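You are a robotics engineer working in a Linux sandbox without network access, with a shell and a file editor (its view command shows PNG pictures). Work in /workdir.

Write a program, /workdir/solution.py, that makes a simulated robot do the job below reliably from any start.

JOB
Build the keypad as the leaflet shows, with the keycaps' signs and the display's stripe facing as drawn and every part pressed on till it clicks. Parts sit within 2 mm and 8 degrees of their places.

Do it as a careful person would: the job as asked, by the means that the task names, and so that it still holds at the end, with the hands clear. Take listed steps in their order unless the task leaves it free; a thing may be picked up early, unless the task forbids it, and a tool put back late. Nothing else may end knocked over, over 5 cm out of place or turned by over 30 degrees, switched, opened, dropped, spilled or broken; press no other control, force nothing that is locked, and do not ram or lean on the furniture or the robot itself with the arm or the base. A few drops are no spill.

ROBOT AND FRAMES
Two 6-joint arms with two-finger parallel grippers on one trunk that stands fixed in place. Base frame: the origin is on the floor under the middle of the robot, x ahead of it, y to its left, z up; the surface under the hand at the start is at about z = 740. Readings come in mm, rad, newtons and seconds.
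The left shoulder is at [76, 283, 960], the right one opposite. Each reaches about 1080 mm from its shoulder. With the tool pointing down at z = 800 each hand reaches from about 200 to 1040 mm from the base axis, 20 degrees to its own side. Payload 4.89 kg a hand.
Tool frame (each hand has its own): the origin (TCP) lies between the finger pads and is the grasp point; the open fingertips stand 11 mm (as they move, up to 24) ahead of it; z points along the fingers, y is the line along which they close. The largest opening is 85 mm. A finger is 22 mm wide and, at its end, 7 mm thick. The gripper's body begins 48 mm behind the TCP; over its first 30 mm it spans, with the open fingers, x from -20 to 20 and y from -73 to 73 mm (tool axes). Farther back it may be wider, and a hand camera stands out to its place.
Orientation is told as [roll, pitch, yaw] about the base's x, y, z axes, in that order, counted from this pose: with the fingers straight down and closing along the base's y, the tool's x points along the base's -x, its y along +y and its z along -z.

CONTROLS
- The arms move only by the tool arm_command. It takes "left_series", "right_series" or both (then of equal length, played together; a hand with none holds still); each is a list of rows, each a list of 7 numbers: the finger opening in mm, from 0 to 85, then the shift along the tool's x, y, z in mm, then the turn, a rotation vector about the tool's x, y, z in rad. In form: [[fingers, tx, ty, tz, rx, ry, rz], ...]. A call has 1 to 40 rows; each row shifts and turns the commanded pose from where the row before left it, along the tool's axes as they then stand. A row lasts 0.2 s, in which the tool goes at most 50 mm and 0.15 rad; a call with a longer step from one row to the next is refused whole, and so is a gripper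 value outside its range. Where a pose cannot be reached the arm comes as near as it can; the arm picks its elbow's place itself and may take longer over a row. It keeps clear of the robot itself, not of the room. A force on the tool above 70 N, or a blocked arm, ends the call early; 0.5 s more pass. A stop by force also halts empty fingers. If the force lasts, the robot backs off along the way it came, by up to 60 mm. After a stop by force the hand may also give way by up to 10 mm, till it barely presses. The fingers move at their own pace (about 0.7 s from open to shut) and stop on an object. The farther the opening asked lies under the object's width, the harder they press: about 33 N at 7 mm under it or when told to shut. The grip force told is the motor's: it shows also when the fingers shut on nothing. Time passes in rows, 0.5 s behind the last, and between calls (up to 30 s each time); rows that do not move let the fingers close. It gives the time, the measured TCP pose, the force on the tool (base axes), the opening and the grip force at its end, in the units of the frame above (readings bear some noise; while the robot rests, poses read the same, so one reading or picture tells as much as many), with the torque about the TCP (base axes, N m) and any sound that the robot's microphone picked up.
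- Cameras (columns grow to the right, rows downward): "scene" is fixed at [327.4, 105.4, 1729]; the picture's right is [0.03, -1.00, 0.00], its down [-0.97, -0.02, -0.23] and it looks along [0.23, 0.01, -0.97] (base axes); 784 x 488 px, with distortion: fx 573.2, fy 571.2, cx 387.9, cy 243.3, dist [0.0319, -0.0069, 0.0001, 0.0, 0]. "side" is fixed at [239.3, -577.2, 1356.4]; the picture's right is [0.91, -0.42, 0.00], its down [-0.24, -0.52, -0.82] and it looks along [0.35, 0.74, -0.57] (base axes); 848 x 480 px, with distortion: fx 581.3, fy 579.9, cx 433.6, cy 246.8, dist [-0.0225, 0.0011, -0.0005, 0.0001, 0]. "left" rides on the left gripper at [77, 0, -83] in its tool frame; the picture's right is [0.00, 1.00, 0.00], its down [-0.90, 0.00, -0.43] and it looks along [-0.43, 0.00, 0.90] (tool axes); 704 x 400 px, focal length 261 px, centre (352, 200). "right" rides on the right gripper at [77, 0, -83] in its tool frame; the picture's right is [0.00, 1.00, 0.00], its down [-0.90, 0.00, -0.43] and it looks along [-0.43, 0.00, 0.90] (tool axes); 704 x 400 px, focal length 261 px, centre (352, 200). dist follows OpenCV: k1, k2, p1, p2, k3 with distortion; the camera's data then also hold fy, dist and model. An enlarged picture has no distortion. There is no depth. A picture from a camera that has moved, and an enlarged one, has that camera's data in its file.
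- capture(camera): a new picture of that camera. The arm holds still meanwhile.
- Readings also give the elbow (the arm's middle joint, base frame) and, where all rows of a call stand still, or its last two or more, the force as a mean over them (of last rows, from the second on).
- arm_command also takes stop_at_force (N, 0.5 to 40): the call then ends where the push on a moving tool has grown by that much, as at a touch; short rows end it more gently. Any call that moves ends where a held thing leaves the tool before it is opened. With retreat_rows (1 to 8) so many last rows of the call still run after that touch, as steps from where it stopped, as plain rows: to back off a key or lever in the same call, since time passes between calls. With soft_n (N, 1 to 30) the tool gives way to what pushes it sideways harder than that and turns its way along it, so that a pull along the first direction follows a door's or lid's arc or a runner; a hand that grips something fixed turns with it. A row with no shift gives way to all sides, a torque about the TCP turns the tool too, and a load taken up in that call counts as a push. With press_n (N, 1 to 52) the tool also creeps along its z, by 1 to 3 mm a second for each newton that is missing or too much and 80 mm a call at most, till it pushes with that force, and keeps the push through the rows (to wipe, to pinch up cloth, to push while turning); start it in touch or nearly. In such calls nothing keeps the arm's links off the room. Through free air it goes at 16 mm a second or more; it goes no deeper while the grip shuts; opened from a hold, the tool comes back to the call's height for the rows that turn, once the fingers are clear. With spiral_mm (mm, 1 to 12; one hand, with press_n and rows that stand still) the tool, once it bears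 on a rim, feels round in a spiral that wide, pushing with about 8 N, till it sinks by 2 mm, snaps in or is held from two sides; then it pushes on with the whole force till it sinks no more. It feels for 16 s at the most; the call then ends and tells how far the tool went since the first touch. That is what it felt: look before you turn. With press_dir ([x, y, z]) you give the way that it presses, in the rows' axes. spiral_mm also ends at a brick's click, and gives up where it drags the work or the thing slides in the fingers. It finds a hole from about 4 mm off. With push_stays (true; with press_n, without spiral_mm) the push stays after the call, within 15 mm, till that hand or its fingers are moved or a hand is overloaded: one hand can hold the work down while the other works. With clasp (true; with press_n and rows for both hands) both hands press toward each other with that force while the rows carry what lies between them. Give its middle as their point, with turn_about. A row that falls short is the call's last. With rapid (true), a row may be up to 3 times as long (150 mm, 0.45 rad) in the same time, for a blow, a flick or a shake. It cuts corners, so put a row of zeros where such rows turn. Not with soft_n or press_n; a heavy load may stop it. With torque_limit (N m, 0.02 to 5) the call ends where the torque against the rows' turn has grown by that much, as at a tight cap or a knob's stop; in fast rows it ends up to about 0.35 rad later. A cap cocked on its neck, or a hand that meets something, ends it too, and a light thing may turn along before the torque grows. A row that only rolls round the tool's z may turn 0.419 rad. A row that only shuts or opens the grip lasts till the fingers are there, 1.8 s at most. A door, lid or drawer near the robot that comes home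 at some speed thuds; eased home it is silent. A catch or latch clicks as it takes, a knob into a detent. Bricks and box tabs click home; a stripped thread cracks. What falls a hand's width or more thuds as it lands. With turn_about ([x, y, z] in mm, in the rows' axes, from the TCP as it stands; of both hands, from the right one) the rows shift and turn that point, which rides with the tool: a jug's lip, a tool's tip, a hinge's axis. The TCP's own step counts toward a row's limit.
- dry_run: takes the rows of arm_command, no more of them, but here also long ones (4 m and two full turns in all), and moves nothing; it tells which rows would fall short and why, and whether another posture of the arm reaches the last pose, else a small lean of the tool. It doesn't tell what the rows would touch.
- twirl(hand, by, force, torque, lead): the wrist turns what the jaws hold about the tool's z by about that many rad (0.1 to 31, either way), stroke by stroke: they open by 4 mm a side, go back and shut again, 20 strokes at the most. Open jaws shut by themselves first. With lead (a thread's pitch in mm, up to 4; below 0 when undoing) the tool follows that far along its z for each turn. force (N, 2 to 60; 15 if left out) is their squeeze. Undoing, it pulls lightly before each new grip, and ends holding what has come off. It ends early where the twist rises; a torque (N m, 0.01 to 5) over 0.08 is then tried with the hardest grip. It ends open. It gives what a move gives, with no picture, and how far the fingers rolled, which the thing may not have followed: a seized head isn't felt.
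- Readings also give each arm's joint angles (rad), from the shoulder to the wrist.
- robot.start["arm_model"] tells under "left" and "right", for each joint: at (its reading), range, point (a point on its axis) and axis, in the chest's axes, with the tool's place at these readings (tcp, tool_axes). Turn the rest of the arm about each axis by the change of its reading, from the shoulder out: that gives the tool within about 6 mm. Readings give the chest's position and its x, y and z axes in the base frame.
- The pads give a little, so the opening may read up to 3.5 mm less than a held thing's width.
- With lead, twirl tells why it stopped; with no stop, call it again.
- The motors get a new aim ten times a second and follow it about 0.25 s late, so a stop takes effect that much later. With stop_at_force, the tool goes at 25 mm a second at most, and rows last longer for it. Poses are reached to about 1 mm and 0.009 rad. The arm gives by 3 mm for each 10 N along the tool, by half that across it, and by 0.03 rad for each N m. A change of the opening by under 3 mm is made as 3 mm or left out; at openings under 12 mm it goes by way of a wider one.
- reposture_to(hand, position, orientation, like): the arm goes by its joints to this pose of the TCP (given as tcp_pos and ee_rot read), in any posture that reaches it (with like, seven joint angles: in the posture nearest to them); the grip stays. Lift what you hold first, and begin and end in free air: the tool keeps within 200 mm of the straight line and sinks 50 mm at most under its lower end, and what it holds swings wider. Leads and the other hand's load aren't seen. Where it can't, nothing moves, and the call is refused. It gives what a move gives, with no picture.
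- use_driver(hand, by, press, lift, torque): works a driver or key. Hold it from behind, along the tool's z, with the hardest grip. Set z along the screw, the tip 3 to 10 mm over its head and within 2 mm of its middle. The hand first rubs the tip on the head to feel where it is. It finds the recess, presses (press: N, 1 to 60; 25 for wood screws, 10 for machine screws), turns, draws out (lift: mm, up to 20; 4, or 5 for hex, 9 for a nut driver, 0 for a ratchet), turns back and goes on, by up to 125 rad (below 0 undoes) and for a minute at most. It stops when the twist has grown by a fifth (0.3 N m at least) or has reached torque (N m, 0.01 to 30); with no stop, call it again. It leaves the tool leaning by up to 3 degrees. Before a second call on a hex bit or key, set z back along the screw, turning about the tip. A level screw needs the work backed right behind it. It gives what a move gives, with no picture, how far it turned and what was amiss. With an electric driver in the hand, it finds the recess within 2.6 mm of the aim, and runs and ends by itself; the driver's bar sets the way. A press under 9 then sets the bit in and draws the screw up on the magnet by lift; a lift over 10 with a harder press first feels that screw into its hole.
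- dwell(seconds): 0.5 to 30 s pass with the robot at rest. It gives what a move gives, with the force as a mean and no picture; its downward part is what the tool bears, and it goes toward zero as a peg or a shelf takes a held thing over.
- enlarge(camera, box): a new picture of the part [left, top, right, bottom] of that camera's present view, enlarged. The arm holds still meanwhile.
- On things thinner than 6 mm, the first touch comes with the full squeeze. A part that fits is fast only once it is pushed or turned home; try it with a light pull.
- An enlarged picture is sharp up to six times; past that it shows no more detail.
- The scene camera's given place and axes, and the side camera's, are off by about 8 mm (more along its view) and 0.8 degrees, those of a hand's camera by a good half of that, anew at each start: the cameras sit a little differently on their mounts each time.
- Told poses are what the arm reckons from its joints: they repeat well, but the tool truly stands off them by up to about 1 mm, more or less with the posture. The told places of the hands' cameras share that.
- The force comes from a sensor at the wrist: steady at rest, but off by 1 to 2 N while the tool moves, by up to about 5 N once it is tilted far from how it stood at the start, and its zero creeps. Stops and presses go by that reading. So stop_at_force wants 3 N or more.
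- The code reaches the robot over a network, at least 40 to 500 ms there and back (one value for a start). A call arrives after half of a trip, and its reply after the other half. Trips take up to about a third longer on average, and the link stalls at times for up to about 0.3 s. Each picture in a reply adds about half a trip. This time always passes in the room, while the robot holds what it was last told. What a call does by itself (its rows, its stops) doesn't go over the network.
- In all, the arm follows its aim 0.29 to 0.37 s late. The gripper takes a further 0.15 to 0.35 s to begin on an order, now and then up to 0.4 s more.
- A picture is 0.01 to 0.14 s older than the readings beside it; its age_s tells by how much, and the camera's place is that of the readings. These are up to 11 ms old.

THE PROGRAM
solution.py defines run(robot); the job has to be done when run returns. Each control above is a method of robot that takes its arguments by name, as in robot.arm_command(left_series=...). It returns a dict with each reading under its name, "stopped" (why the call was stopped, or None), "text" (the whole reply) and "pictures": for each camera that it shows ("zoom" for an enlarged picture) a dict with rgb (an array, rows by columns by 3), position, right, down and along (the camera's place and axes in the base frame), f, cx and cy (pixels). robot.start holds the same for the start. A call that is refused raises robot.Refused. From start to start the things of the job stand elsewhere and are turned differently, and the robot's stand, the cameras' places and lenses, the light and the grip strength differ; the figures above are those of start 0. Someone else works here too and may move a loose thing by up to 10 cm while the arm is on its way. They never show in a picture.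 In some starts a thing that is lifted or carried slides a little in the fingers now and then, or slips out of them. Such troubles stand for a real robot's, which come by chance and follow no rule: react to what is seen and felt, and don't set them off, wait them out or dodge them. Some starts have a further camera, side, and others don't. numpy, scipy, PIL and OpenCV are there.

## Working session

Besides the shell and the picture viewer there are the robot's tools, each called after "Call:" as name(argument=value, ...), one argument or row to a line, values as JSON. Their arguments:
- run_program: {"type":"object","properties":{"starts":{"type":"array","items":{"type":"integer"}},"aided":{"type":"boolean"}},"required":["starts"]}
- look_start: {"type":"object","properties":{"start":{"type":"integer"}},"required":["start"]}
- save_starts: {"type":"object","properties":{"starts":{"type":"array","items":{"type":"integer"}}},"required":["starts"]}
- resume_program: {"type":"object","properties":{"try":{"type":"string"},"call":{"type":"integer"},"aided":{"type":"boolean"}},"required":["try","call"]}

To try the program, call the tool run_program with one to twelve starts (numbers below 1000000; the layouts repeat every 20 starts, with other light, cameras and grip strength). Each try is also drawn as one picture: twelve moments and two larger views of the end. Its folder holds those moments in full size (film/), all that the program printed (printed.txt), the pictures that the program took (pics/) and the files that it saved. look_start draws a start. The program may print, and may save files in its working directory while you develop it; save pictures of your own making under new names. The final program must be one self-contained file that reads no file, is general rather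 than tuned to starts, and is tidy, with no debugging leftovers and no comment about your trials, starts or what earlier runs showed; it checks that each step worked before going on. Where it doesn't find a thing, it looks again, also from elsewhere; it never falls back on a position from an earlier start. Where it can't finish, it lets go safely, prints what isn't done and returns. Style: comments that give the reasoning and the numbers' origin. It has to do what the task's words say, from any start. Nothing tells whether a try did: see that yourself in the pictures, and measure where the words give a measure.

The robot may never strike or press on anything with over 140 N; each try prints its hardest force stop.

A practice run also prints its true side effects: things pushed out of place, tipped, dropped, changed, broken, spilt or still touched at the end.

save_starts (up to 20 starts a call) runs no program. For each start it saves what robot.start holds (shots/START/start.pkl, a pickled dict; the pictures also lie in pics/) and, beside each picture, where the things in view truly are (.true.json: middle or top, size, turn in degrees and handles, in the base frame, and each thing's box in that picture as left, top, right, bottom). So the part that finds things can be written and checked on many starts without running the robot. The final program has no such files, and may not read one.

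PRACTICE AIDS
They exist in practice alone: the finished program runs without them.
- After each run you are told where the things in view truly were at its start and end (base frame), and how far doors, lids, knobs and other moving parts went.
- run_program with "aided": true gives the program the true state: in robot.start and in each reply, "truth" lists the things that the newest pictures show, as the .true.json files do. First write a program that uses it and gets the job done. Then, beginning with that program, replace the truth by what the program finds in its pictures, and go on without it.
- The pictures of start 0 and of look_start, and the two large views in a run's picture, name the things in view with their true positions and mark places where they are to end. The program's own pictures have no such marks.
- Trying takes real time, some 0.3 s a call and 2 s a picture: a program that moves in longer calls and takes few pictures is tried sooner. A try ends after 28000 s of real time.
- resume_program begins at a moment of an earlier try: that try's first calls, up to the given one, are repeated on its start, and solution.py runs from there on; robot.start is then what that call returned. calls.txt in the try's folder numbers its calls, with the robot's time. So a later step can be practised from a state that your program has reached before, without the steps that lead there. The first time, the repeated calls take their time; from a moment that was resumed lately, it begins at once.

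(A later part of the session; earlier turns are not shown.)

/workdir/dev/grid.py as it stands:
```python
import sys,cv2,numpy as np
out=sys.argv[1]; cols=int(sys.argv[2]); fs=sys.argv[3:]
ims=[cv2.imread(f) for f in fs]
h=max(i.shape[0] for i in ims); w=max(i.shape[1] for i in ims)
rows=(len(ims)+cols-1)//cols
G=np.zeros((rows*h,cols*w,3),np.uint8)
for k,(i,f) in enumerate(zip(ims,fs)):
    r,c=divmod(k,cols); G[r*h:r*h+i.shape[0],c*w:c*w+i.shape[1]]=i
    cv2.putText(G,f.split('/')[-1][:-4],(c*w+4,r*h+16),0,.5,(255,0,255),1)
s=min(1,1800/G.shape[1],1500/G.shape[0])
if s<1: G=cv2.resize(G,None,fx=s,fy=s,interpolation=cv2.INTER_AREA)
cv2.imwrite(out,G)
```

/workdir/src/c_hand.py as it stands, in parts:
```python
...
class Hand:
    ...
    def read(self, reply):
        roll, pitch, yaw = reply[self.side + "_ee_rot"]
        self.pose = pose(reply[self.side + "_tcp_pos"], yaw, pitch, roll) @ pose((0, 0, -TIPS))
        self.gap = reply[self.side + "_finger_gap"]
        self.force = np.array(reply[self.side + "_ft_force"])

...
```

```bash
cd /workdir; python3 - <<'E'
import re
t=open('runs/008_start0/printed.txt').read()
t=re.sub(r'   #\d+ r 1 \(.*?\) gap (\S+) F (\[.*?\]) *(.*)\n +z (\S+) part (.*)',r'z \4 \5 \2 \3',t)
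L=[l for l in t.split('\n') if not re.match(r'   #\d+ (view|r \d+ .*\] *$)',l)]
print('\n'.join(L[:135]))
E
```

```text
   #1 l 6 (420.1 230.5 1055.6 | 0.1 -0.2 0.0) gap 85.0 F [0.2 0.1 0. ]   
   #5 l 6 (680.3 229.9 1055.3 | 0.0 0.2 0.0) gap 85.0 F [-0.5  0.6 -0.2]   
near [517.17 -12.02]
   #9 l 7 (429.9 399.5 999.6 | -0.2 -0.2 0.0) gap 85.0 F [-0.3  0.3  0.2]   
cal view (513.0 -13.2 767.6 | 0.2 0.3 178.6) 0.94
cal view (513.9 -9.4 767.9 | 0.1 -0.0 178.6) 1.0
cal view (513.2 -12.7 767.7 | 0.2 0.2 178.7) 0.99
cal view (515.0 -15.3 767.9 | -0.1 0.3 178.6) 0.97
cal [-1.62 -0.02  8.58  0.    0.01 -0.01 -0.96 -3.16  0.01] 0.2138036099003145
   #20 r 11 (515.7 -22.8 759.7 | 0.1 0.1 -0.6) gap 0.0 F [-0.4  0.3  1.4] {'stop_at_force': 4} stopped in row 8 (right hand): the force on the tool changed by as much as was asked; the commanded pose now lies on the row's line, as far along as the tool got 
case (516.0 -12.2 759.7 | 0.0 0.0 179.2) mount (-73.5 -2.4 97.9 | 154.6 -0.6 90.5)
orange keycap [ 601.09 -138.39]
switch [572.76 100.65]
green keycap [ 564.55 -208.92]
knob [ 502.03 -154.29]
switch [477.56  78.66]
knob [ 385.73 -118.24]
yellow keycap [ 767.88 -147.21]
switch [731.37  49.95]
switch [718.17 -46.77]
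red keycap [ 720.63 -106.78]
purple keycap [687.36  92.76]
blue keycap [ 670.61 -114.86]
black keycap [636.83   7.91]
orange keycap [ 601.95 -140.47]
green keycap [ 565.58 -211.04]
switch (479.4 76.2 739.7 | 0.0 0.0 19.4) 1.0
switch (479.0 76.2 740.6 | 0.0 0.0 19.4) 0.8775510204081632
held (0.1 0.0 -10.5 | 0.1 0.1 0.1) (0.8 -0.3 -12.0 | 0.1 0.1 0.1) 0.8636363636363636
case (516.0 -12.2 759.7 | 0.0 0.0 179.2) (516.1 -12.6 759.7 | 0.0 0.0 179.2) 0.9642857142857143
z 6.0 (0.5 -0.0 5.6 | 0.1 0.1 179.7) [-0.2  0.5  0.8] 
z 5.0 (-0.0 0.1 4.6 | 0.1 0.1 179.7) [-0.2  0.5  0.9] 
z 4.0 (-0.0 -0.0 3.9 | 0.1 0.1 179.7) [-0.2  0.   1. ] 
z 3.0 (-0.1 -0.0 3.2 | 0.1 0.1 179.7) [0.6 0.5 1.6] 
z 2.0 (-0.5 0.1 2.7 | 0.1 -0.1 179.7) [1.  0.4 2.2] 
z 1.0 (-0.4 -0.0 0.6 | 0.1 0.1 179.7) [0.  0.4 1.4] 
z 0.0 (-0.5 -0.0 0.6 | 0.1 0.1 179.7) [-0.1  0.4  0.6] 
z -1.0 (-0.5 -0.1 0.5 | 0.1 0.1 179.7) [-0.3  0.2  3.1] 
z -2.0 (-0.5 -0.2 0.5 | 0.1 0.1 179.7) [-1.8 -0.3  8.2] 
z -3.0 (-0.7 -0.2 0.4 | 0.1 -0.2 179.7) [ 0.5 -0.3  9.7] 
z -4.0 (-0.7 -0.3 0.4 | 0.1 -0.1 179.7) [-2.4 -1.  12.7] 
z -5.0 (-0.8 -0.3 0.3 | 0.1 -0.2 179.7) [-0.5 -1.4 14.3] 
z -6.0 (-1.0 -0.3 0.3 | 0.1 -0.3 179.7) [-1.4 -1.6 16.7] 
z -7.0 (-1.0 -0.3 0.2 | 0.1 -0.3 179.7) [-1.7 -1.9 18.8] 
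z -8.0 (-0.5 -0.0 -0.7 | 0.1 -0.2 179.7) [-1.8 -2.3 19.3] 
z -9.0 (-0.6 -0.0 -0.7 | 0.1 -0.2 179.7) [-1.9 -2.4 21.2] 
z -10.0 (-0.6 -0.0 -0.8 | 0.1 -0.2 179.7) [-2.1 -2.9 23.6] 

after (-1.0 0.0 -1.5 | 0.0 0.0 -0.2) 0.7397260273972602
switch (575.2 96.4 739.7 | 0.0 0.0 24.2) 1.0
switch (575.4 96.4 739.5 | 0.0 0.0 24.2) 0.9115646258503401
held (0.1 0.0 -12.1 | -0.1 0.0 0.4) (-4.0 -0.7 -5.5 | -0.1 -0.0 -0.5) 0.44
case (516.1 -12.6 759.7 | 0.0 0.0 179.2) (516.1 -12.5 759.7 | 0.0 0.0 179.3) 0.9735099337748344
z 6.0 (0.2 0.0 10.7 | -0.3 -0.1 178.9) [-5.2 -2.2 13.8] 
z 5.0 (0.1 -0.1 10.7 | -0.3 -0.1 178.9) [-6.  -2.5 16.6] 
z 4.0 (0.0 -0.1 10.7 | -0.3 -0.1 178.9) [-6.9 -2.8 18.9] 
z 3.0 (-0.2 -0.1 10.7 | -0.3 -0.2 178.9) [-7.1 -3.3 21. ] 
z 2.0 (-0.3 -0.1 10.6 | -0.2 -0.2 178.9) [-7.7 -1.3 23.1] 
z 1.0 (-0.4 -0.2 10.6 | -0.3 -0.2 178.9) [-8.3 -4.  25.8] 
z 0.0 (-0.3 -0.2 10.6 | -0.1 -0.4 178.8) [-6.4 -1.6 27. ] 
z -1.0 (-0.4 -0.2 10.5 | -0.1 -0.4 178.8) [-6.8 -2.1 29.3] 
z -2.0 (-0.4 -0.3 10.5 | -0.1 -0.4 178.8) [-7.4 -2.2 31.4] 

after (-0.6 -0.2 -0.0 | 0.0 0.0 0.3) 0.5540540540540541
display (572.9 192.6 739.7 | 0.0 0.0 128.3) 0.9615384615384616
display (572.4 192.7 740.4 | 0.0 0.0 128.3) 0.8926174496644296
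held (-0.8 0.0 -6.8 | -0.0 -0.1 -180.0) (-0.6 -0.6 -7.9 | -0.0 -0.1 -179.7) 1.0
case (516.1 -12.5 759.7 | 0.0 0.0 179.3) (516.2 -11.7 759.7 | 0.0 0.0 179.4) 0.7709923664122137
z 6.0 (-0.0 0.4 6.1 | 0.2 -0.2 -0.1) [0.3 0.2 0.5] 
z 5.0 (-0.0 0.5 6.1 | 0.2 -0.2 -0.1) [ 0.1 -0.1  0.7] 
z 4.0 (0.1 0.4 3.9 | 0.2 -0.2 -0.1) [-0.2  0.6  0.5] 
z 3.0 (0.2 0.4 3.0 | 0.2 -0.2 -0.2) [ 0.  -0.3  1.3] 
z 2.0 (0.1 0.6 2.0 | 0.2 -0.2 -0.2) [-0.1 -0.4  0.4] 
z 1.0 (-0.1 0.8 1.1 | 0.2 -0.2 -0.2) [ 0.3 -0.4  0.4] 
z 0.0 (-0.1 0.8 0.9 | 0.3 -0.2 -0.2) [ 0.  -2.7  2.7] 
z -1.0 (-0.2 0.7 0.8 | 0.2 -0.2 -0.2) [-0.7 -0.9  4.9] 
z -2.0 (-0.3 0.7 0.8 | 0.3 -0.1 -0.2) [-1.3 -3.6  8. ] 
z -3.0 (-0.3 0.7 0.7 | 0.2 -0.2 -0.2) [-1.5 -1.6  9.9] 
z -4.0 (-0.4 0.7 0.7 | 0.2 -0.1 -0.2) [-2.6 -2.  12.4] 
z -5.0 (-0.4 0.7 0.7 | 0.2 -0.1 -0.2) [-3.2 -2.1 14.7] 
z -6.0 (-0.4 0.7 0.6 | 0.2 -0.1 -0.2) [-3.7 -2.7 17.4] 
z -7.0 (-0.4 0.7 0.6 | 0.2 -0.1 -0.2) [-4.5 -2.9 19.8] 
z -8.0 (0.1 0.8 -0.2 | 0.2 -0.1 -0.2) [-4.7 -3.4 19.8] 
z -9.0 (0.1 0.8 -0.2 | 0.3 -0.1 -0.2) [-5.3 -6.2 22.9] 
z -10.0 (0.1 0.7 -0.2 | 0.2 -0.1 -0.2) [-5.9 -6.9 25.3] 
clock: 113.3
left_tcp_pos: [429.2, 399.4, 1024.3]
left_ee_rot: [0.0, 0.0, 0.0]
left_ft_force: [0.5, 0.5, 0.0]
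left_mean force: [0.33, 0.49, 0.04]
left_moment: [-0.1, 0.08, -0.03]
left_finger_gap: 85.0
left_finger_force: 0.0
left_joint angles: [-0.316, -0.323, 0.0, 2.143, 1.822, 1.571, -0.316]
left_elbow: [-65.9, 372.0, 1363.1]
right_tcp_pos: [516.3, -42.7, 786.6]
right_ee_rot: [-0.003, 0.0, -0.019]
right_ft_force: [-6.0, -6.4, 25.0]
right_mean force: [-5.86, -6.72, 25.24]
right_moment: [-0.16, 0.14, -0.04]
right_finger_gap: 22.0
right_finger_force: 32.9
right_joint angles: [0.464, 0.545, 0.0, 1.88, 2.421, 1.574, 0.483]
right_elbow: [253.9, -314.9, 1324.0]
chest position: [-0.3, -0.2, 960.0]
chest axes: [[1.0, 0.0, 0.0006], [0.0, 1.0, 0.0001], [-0.0006, -0.0001, 1.0]]
after (0.0 0.7 -0.3 | 0.0 0.0 -0.1) 1.0
red keycap (722.3 -108.4 739.7 | 0.0 0.0 42.7) 1.0
red keycap (721.9 -108.4 740.2 | 0.0 0.0 42.5) 1.0
held (-0.0 0.0 -4.5 | 0.2 0.1 -0.1) (0.4 -0.5 -5.3 | 0.2 0.1 1.0) 1.0
case (516.2 -11.7 759.7 | 0.0 0.0 179.4) (516.1 -12.2 759.7 | 0.0 0.0 179.2) 0.8773006134969326
z 6.0 (-0.5 0.0 5.8 | 0.2 0.1 -178.9) [0.2 0.3 1. ] 
z 5.0 (-0.4 0.0 4.7 | 0.2 0.1 -178.9) [0.  0.2 0.3] 
z 4.0 (-0.5 -0.1 3.9 | 0.2 0.1 -178.9) [ 0.1 -0.1  0.2] 
z 3.0 (-0.7 0.1 2.8 | 0.2 0.1 -178.9) [0.  0.  0.2] 
z 2.0 (-0.5 0.1 2.0 | 0.2 0.1 -178.9) [-0.1 -0.2  1.2] 
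z 1.0 (-0.5 0.1 2.0 | 0.2 0.1 -178.9) [-0.3 -0.6  3.6] 
z 0.0 (-0.4 0.2 1.9 | 0.2 0.1 -178.9) [-1.2 -0.7  5.6] 
z -1.0 (-0.4 0.3 1.8 | 0.1 0.1 -178.8) [-1.1 -0.5  5.8] 
z -2.0 (-0.4 0.2 1.7 | 0.2 0.1 -178.8) [-2.2 -1.5 10.4] 
z -3.0 (-0.4 0.2 1.6 | 0.2 0.1 -178.8) [-2.7 -1.9 12.8] 
z -4.0 (-0.4 0.1 1.6 | 0.2 0.1 -178.8) [-3.  -2.2 14.8] 
z -5.0 (-0.4 0.1 1.5 | 0.2 0.1 -178.8) [-3.7 -2.6 17.4] 
z -6.0 (-0.2 0.2 0.6 | 0.1 0.1 -178.8) [-4.  -2.8 17. ] 
z -7.0 (-0.2 0.2 0.6 | 0.1 0.1 -178.8) [-4.4 -3.  19.8] 
z -8.0 (-0.3 0.1 0.5 | 0.2 -0.0 -178.8) [-5.5 -3.4 22.2] 
z -9.0 (-0.4 0.1 0.4 | 0.2 -0.0 -178.8) [-5.4 -3.6 23.8] 
z -10.0 (-0.5 0.0 0.3 | 0.2 -0.0 -178.8) [-6.  -4.4 26.4] 

after (-0.1 0.3 0.8 | 0.0 0.0 0.8) 1.0
knob (501.1 -157.5 739.7 | 0.0 0.0 1.0) 1.0
knob (501.3 -157.5 739.5 | 0.0 0.0 1.0) 0.9411764705882353
held (-0.1 0.0 -5.6 | 0.3 0.2 1.0) (0.0 -0.4 -5.7 | 0.3 0.2 1.0) 1.0
case (516.1 -12.2 759.7 | 0.0 0.0 179.2) (515.7 -12.0 759.7 | 0.0 0.0 179.2) 0.6666666666666666
z 10.0 (-0.4 0.1 10.2 | 0.4 0.1 85.8) [0.1 0.2 0.9] 
```

```bash
cd /workdir; ls runs/008_start0/pics | tr '\n' ' '; grep -n "view" runs/008_start0/printed.txt | tr '\n' ' ' | cut -c1-900; cd runs/008_start0/pics; python3 ../../../dev/grid.py /workdir/view/g.png 3 $(ls *_zoom.png | sed -n '11,12p;13p;15,17p;20,23p;26,27p')
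```

```text
000_left.json 000_left.png 000_right.json 000_right.png 000_scene.json 000_scene.png 000_side.json 000_side.png 002_zoom.json 002_zoom.png 004_zoom.json 004_zoom.png 007_zoom.json 007_zoom.png 009_zoom.json 009_zoom.png 013_zoom.json 013_zoom.png 015_zoom.json 015_zoom.png 018_zoom.json 018_zoom.png 020_zoom.json 020_zoom.png 028_zoom.json 028_zoom.png 030_zoom.json 030_zoom.png 037_zoom.json 037_zoom.png 038_zoom.json 038_zoom.png 059_zoom.json 059_zoom.png 064_zoom.json 064_zoom.png 067_zoom.json 067_zoom.png 070_zoom.json 070_zoom.png 077_zoom.json 077_zoom.png 078_zoom.json 078_zoom.png 089_zoom.json 089_zoom.png 094_zoom.json 094_zoom.png 098_zoom.json 098_zoom.png 100_zoom.json 100_zoom.png 107_zoom.json 107_zoom.png 108_zoom.json 108_zoom.png 130_zoom.json 130_zoom.png 135_zoom.json 135_zoom.png 138_zoom.json 138_zoom.png 141_zoom.json 141_zoom.png 148_zoom.json 148_zoom.png 149_zoom.json 149_zoom.png 169_zoom.json 169_zoom.png 173_zoom.json 173_zoom.png 177_zoom.json 177_zoom.png 179_zoom.json 179_zoom.png 186_zoom.json 186_zoom.png 187_zoom.json 187_zoom.png 211_zoom.json 211_zoom.png 215_zoom.json 215_zoom.png 2:   #2 view 0 4:   #4 view 1 6:   #6 view 2 8:   #8 view 3 12:   #11 view 4 13:cal view (513.0 -13.2 767.6 | 0.2 0.3 178.6) 0.94 15:   #13 view 5 16:cal view (513.9 -9.4 767.9 | 0.1 -0.0 178.6) 1.0 18:   #15 view 6 19:cal view (513.2 -12.7 767.7 | 0.2 0.2 178.7) 0.99 21:   #17 view 7 22:cal view (515.0 -15.3 767.9 | -0.1 0.3 178.6) 0.97 45:   #23 view 8 48:   #25 view 9 55:   #31 view 10 57:   #32 view 11 94:   #50 view 12 98:   #54 view 13 102:   #57 view 14 105:   #59 view 15 112:   #65 view 16 114:   #66 view 17 135:   #76 view 18 139:   #80 view 19 143:   #83 view 20 146:   #85 view 21 153:   #91 view 22 155:   #92 view 23 212:   #110 view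 24 216:   #114 view 25 220:   #117 view 26 223:   #119 view 27 230:   #125 view 28 232:   #126 view 29 269:   #144 view 30 273:   #148 view 31 277:   #151 view 32 280:   #153 view 33 287:   #159 view 34 289:   #160 view 35 334:   #182 view 36 338:
```

View /workdir/view/g.png

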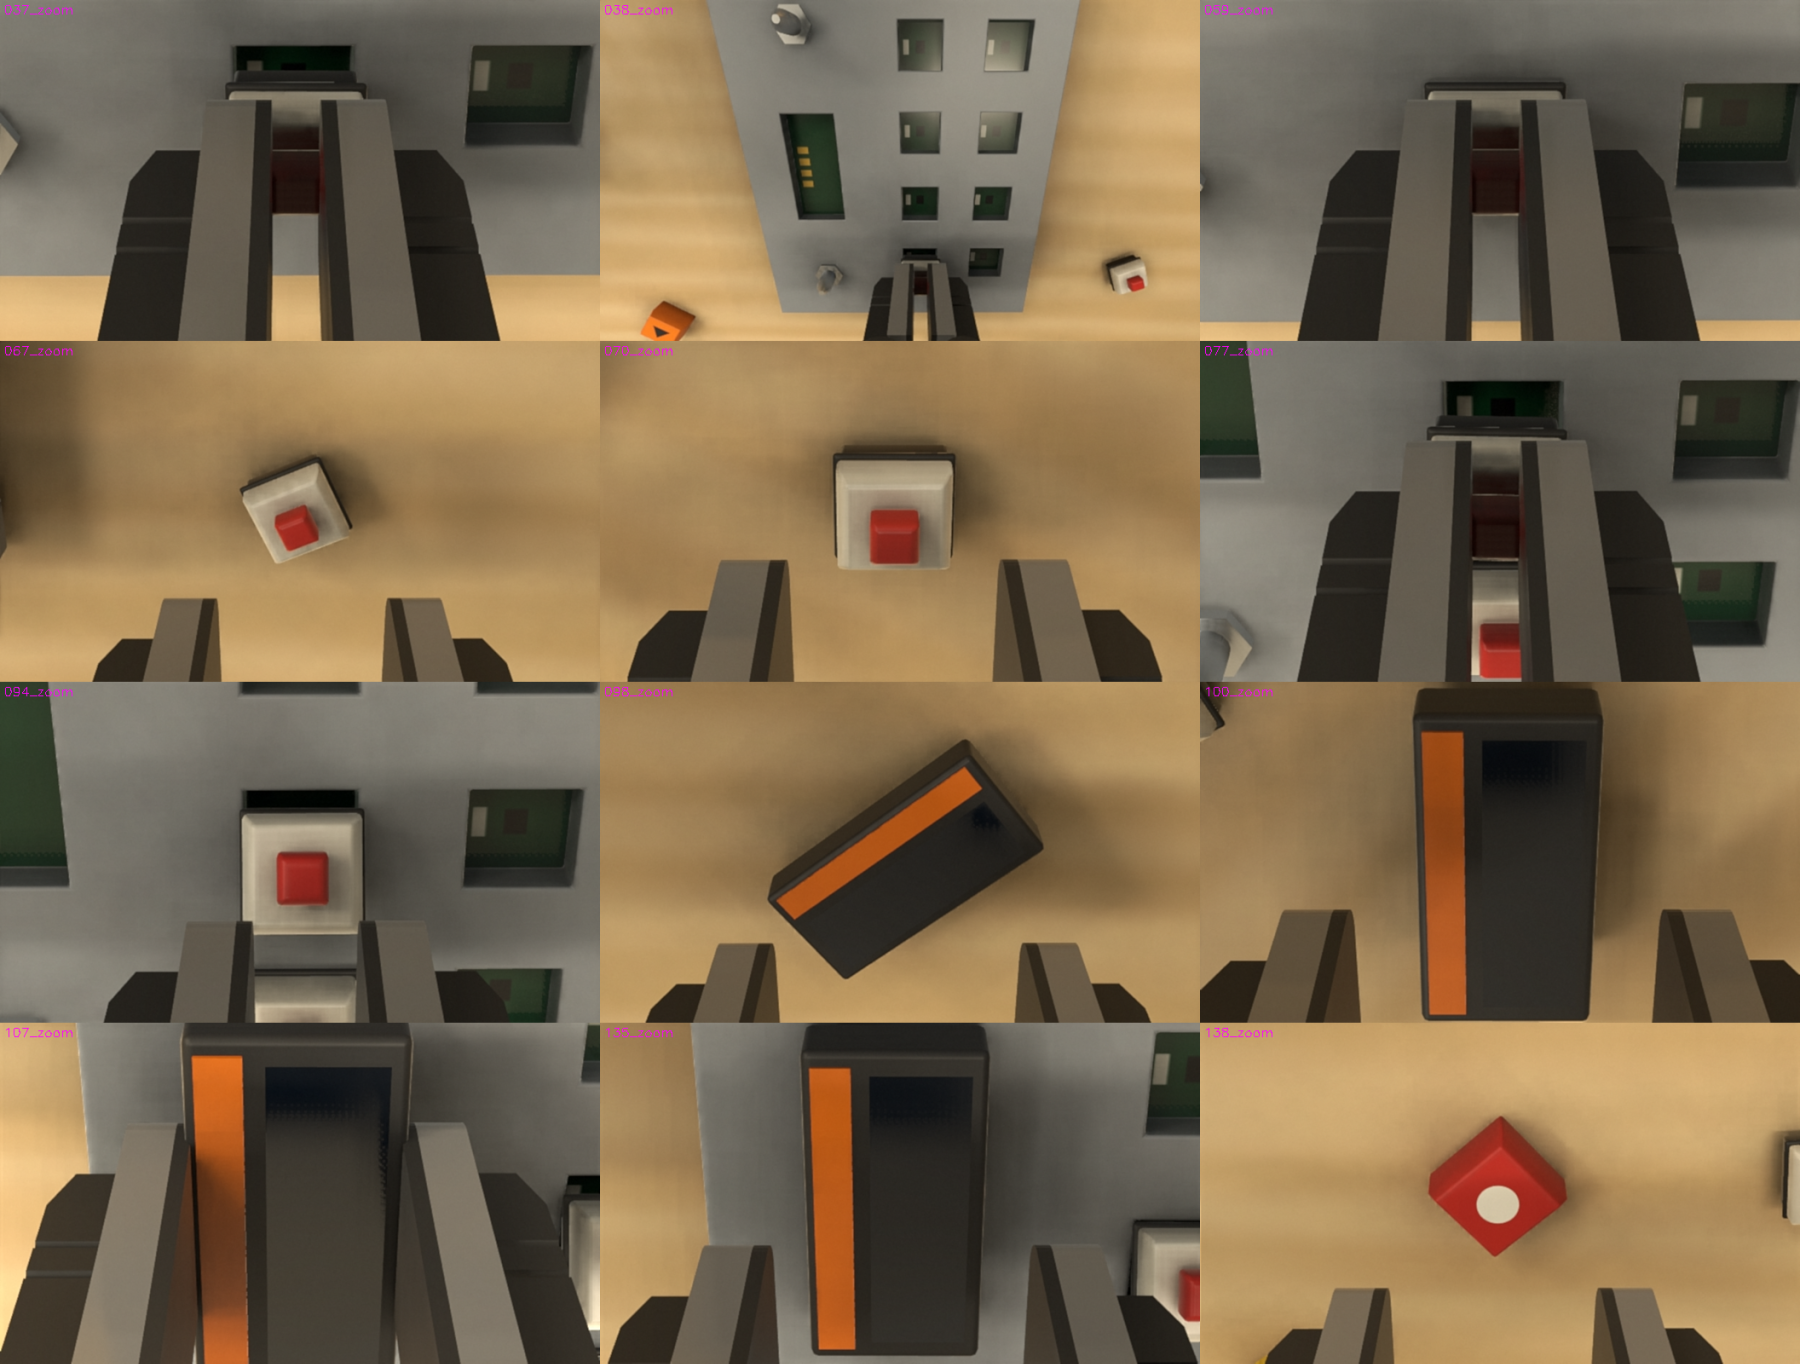

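```bash
cd /workdir; sed -n 55,80p runs/008_start0/printed.txt | cut -c1-110; cat > solution.py <<'E'
def run(robot):
    k0=set(robot.start)
    def show(r):
        print({k:v for k,v in r.items() if k not in k0 and k not in('text','pictures')},r['right_tcp_pos'],r['right_ft_force'],r['stopped']); print('\n'.join(l for l in r['text'].split('\n') if not l.startswith(('left','right','chest'))))
    show(robot.arm_command(right_series=[[0,0,0,1.5,0,0,0]]*8,stop_at_force=5))
    show(robot.arm_command(right_series=[[0,0,0,0,0,0,0]]*5,press_n=30))
    show(robot.arm_command(right_series=[[0,0,0,0,0,0,0]]*2))
    show(robot.arm_command(right_series=[[12,0,0,0,0,0,0]]))
    show(robot.arm_command(right_series=[[12,0,0,-10,0,0,0]]))
E
```

```text
   #31 view 10
held (0.1 0.0 -10.5 | 0.1 0.1 0.1) (0.8 -0.3 -12.0 | 0.1 0.1 0.1) 0.8636363636363636
   #32 view 11
case (516.0 -12.2 759.7 | 0.0 0.0 179.2) (516.1 -12.6 759.7 | 0.0 0.0 179.2) 0.9642857142857143
   #33 r 1 (555.4 -4.8 772.3 | 0.0 -0.1 -1.2) gap 5.9 F [-0.2  0.5  0.8]   
      z 6.0 part (0.5 -0.0 5.6 | 0.1 0.1 179.7)
   #34 r 1 (555.9 -4.9 771.3 | 0.0 -0.1 -1.2) gap 5.9 F [-0.2  0.5  0.9]   
      z 5.0 part (-0.0 0.1 4.6 | 0.1 0.1 179.7)
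   #35 r 1 (555.9 -4.8 770.6 | 0.0 -0.1 -1.2) gap 5.9 F [-0.2  0.   1. ]   
      z 4.0 part (-0.0 -0.0 3.9 | 0.1 0.1 179.7)
   #36 r 1 (556.0 -4.8 769.9 | 0.0 -0.1 -1.2) gap 5.9 F [0.6 0.5 1.6]   
      z 3.0 part (-0.1 -0.0 3.2 | 0.1 0.1 179.7)
   #37 r 1 (556.4 -4.9 769.4 | 0.0 -0.2 -1.2) gap 5.9 F [1.  0.4 2.2]   
      z 2.0 part (-0.5 0.1 2.7 | 0.1 -0.1 179.7)
   #38 r 1 (556.3 -4.8 767.3 | 0.0 -0.1 -1.2) gap 5.9 F [0.  0.4 1.4]   
      z 1.0 part (-0.4 -0.0 0.6 | 0.1 0.1 179.7)
   #39 r 1 (556.4 -4.8 767.3 | 0.0 -0.1 -1.2) gap 5.9 F [-0.1  0.4  0.6]   
      z 0.0 part (-0.5 -0.0 0.6 | 0.1 0.1 179.7)
   #40 r 1 (556.4 -4.7 767.2 | 0.0 -0.1 -1.2) gap 5.9 F [-0.3  0.2  3.1]   
      z -1.0 part (-0.5 -0.1 0.5 | 0.1 0.1 179.7)
   #41 r 1 (556.4 -4.6 767.2 | 0.0 -0.1 -1.2) gap 5.9 F [-1.8 -0.3  8.2]   
      z -2.0 part (-0.5 -0.2 0.5 | 0.1 0.1 179.7)
   #42 r 1 (556.5 -4.6 767.1 | 0.0 -0.3 -1.2) gap 5.9 F [ 0.5 -0.3  9.7]   
      z -3.0 part (-0.7 -0.2 0.4 | 0.1 -0.2 179.7)
   #43 r 1 (556.6 -4.5 767.1 | 0.0 -0.2 -1.2) gap 5.9 F [-2.4 -1.  12.7]   
      z -4.0 part (-0.7 -0.3 0.4 | 0.1 -0.1 179.7)
```

Call:
resume_program(
  try="008_start0",
  call=33,
)

```text
start 0: the program ran to its end; ended at 47 s after 5 calls; force stops 0; side effects: kp switch5 is still touched; picture: runs/009_start0/film.png
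truly, at the start (base frame, mm): keypad case middle [516.0, -12.0, 756.0], turned 179.0 degrees; key switch middle [546.0, 353.0, 748.0], turned 155.0 degrees; key switch middle [575.0, 97.0, 748.0], turned -66.0 degrees; key switch middle [509.0, 254.0, 748.0], turned 119.0 degrees; key switch middle [733.0, 48.0, 748.0], turned -95.0 degrees; key switch middle [645.0, 86.0, 748.0], turned 75.0 degrees; key switch middle [479.0, 77.0, 748.0], turned -161.0 degrees; key switch middle [719.0, -49.0, 748.0], turned 6.0 degrees; key switch middle [525.0, 181.0, 748.0], turned 65.0 degrees; red keycap middle [722.0, -108.0, 745.0], turned -48.0 degrees; yellow keycap middle [769.0, -149.0, 745.0], turned 36.0 degrees; white keycap middle [719.0, 199.0, 745.0], turned -30.0 degrees; purple keycap middle [690.0, 91.0, 745.0], turned -5.0 degrees; blue keycap middle [672.0, -116.0, 745.0], turned -5.0 degrees; orange keycap middle [603.0, -141.0, 745.0], turned 50.0 degrees; green keycap middle [566.0, -211.0, 745.0], turned -14.0 degrees
truly, at the end (base frame, mm): keypad case middle [516.0, -12.0, 756.0], turned 179.0 degrees; key switch middle [546.0, 353.0, 748.0], turned 155.0 degrees; key switch middle [575.0, 97.0, 748.0], turned -66.0 degrees; key switch middle [509.0, 254.0, 748.0], turned 119.0 degrees; key switch middle [733.0, 48.0, 748.0], turned -95.0 degrees; key switch middle [645.0, 86.0, 748.0], turned 75.0 degrees; key switch middle [557.0, -5.0, 763.0], turned 179.0 degrees; key switch middle [719.0, -49.0, 748.0], turned 6.0 degrees; key switch middle [525.0, 181.0, 748.0], turned 65.0 degrees; red keycap middle [722.0, -108.0, 745.0], turned -48.0 degrees; yellow keycap middle [769.0, -149.0, 745.0], turned 36.0 degrees; white keycap middle [719.0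, 199.0, 745.0], turned -30.0 degrees; purple keycap middle [690.0, 91.0, 745.0], turned -5.0 degrees; blue keycap middle [672.0, -116.0, 745.0], turned -5.0 degrees; orange keycap middle [603.0, -141.0, 745.0], turned 50.0 degrees; green keycap middle [566.0, -211.0, 745.0], turned -14.0 degrees
{'stopped in row 6 (right hand)': "the force on the tool changed by as much as was asked; the commanded pose now lies on the row's line, as far along as the tool got"} [556.3, -4.8, 791.6] [0.3, 0.6, 0.6] stopped in row 6 (right hand): the force on the tool changed by as much as was asked; the commanded pose now lies on the row's line, as far along as the tool got
clock: 40.8
stopped in row 6 (right hand): the force on the tool changed by as much as was asked; the commanded pose now lies on the row's line, as far along as the tool got
{'left_mean force': [-0.13, 0.54, -0.37], 'right_mean force': [-3.72, -2.95, 22.6], 'heard': 'snap'} [556.4, -4.6, 790.0] [-4.3, -3.8, 29.6] None
clock: 42.5
heard: snap
{'left_mean force': [-0.13, 0.54, -0.36], 'right_mean force': [-4.23, -3.88, 29.54]} [556.4, -4.6, 789.9] [-4.0, -3.8, 29.3] None
clock: 43.7
{'left_mean force': [0.06, 0.52, -0.39], 'right_mean force': [-0.29, 0.42, 0.95]} [556.5, -4.7, 790.0] [-0.6, 0.3, 0.6] None
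clock: 46.0
{} [556.0, -4.8, 788.5] [1.0, 0.6, 3.6] None
clock: 46.9
```

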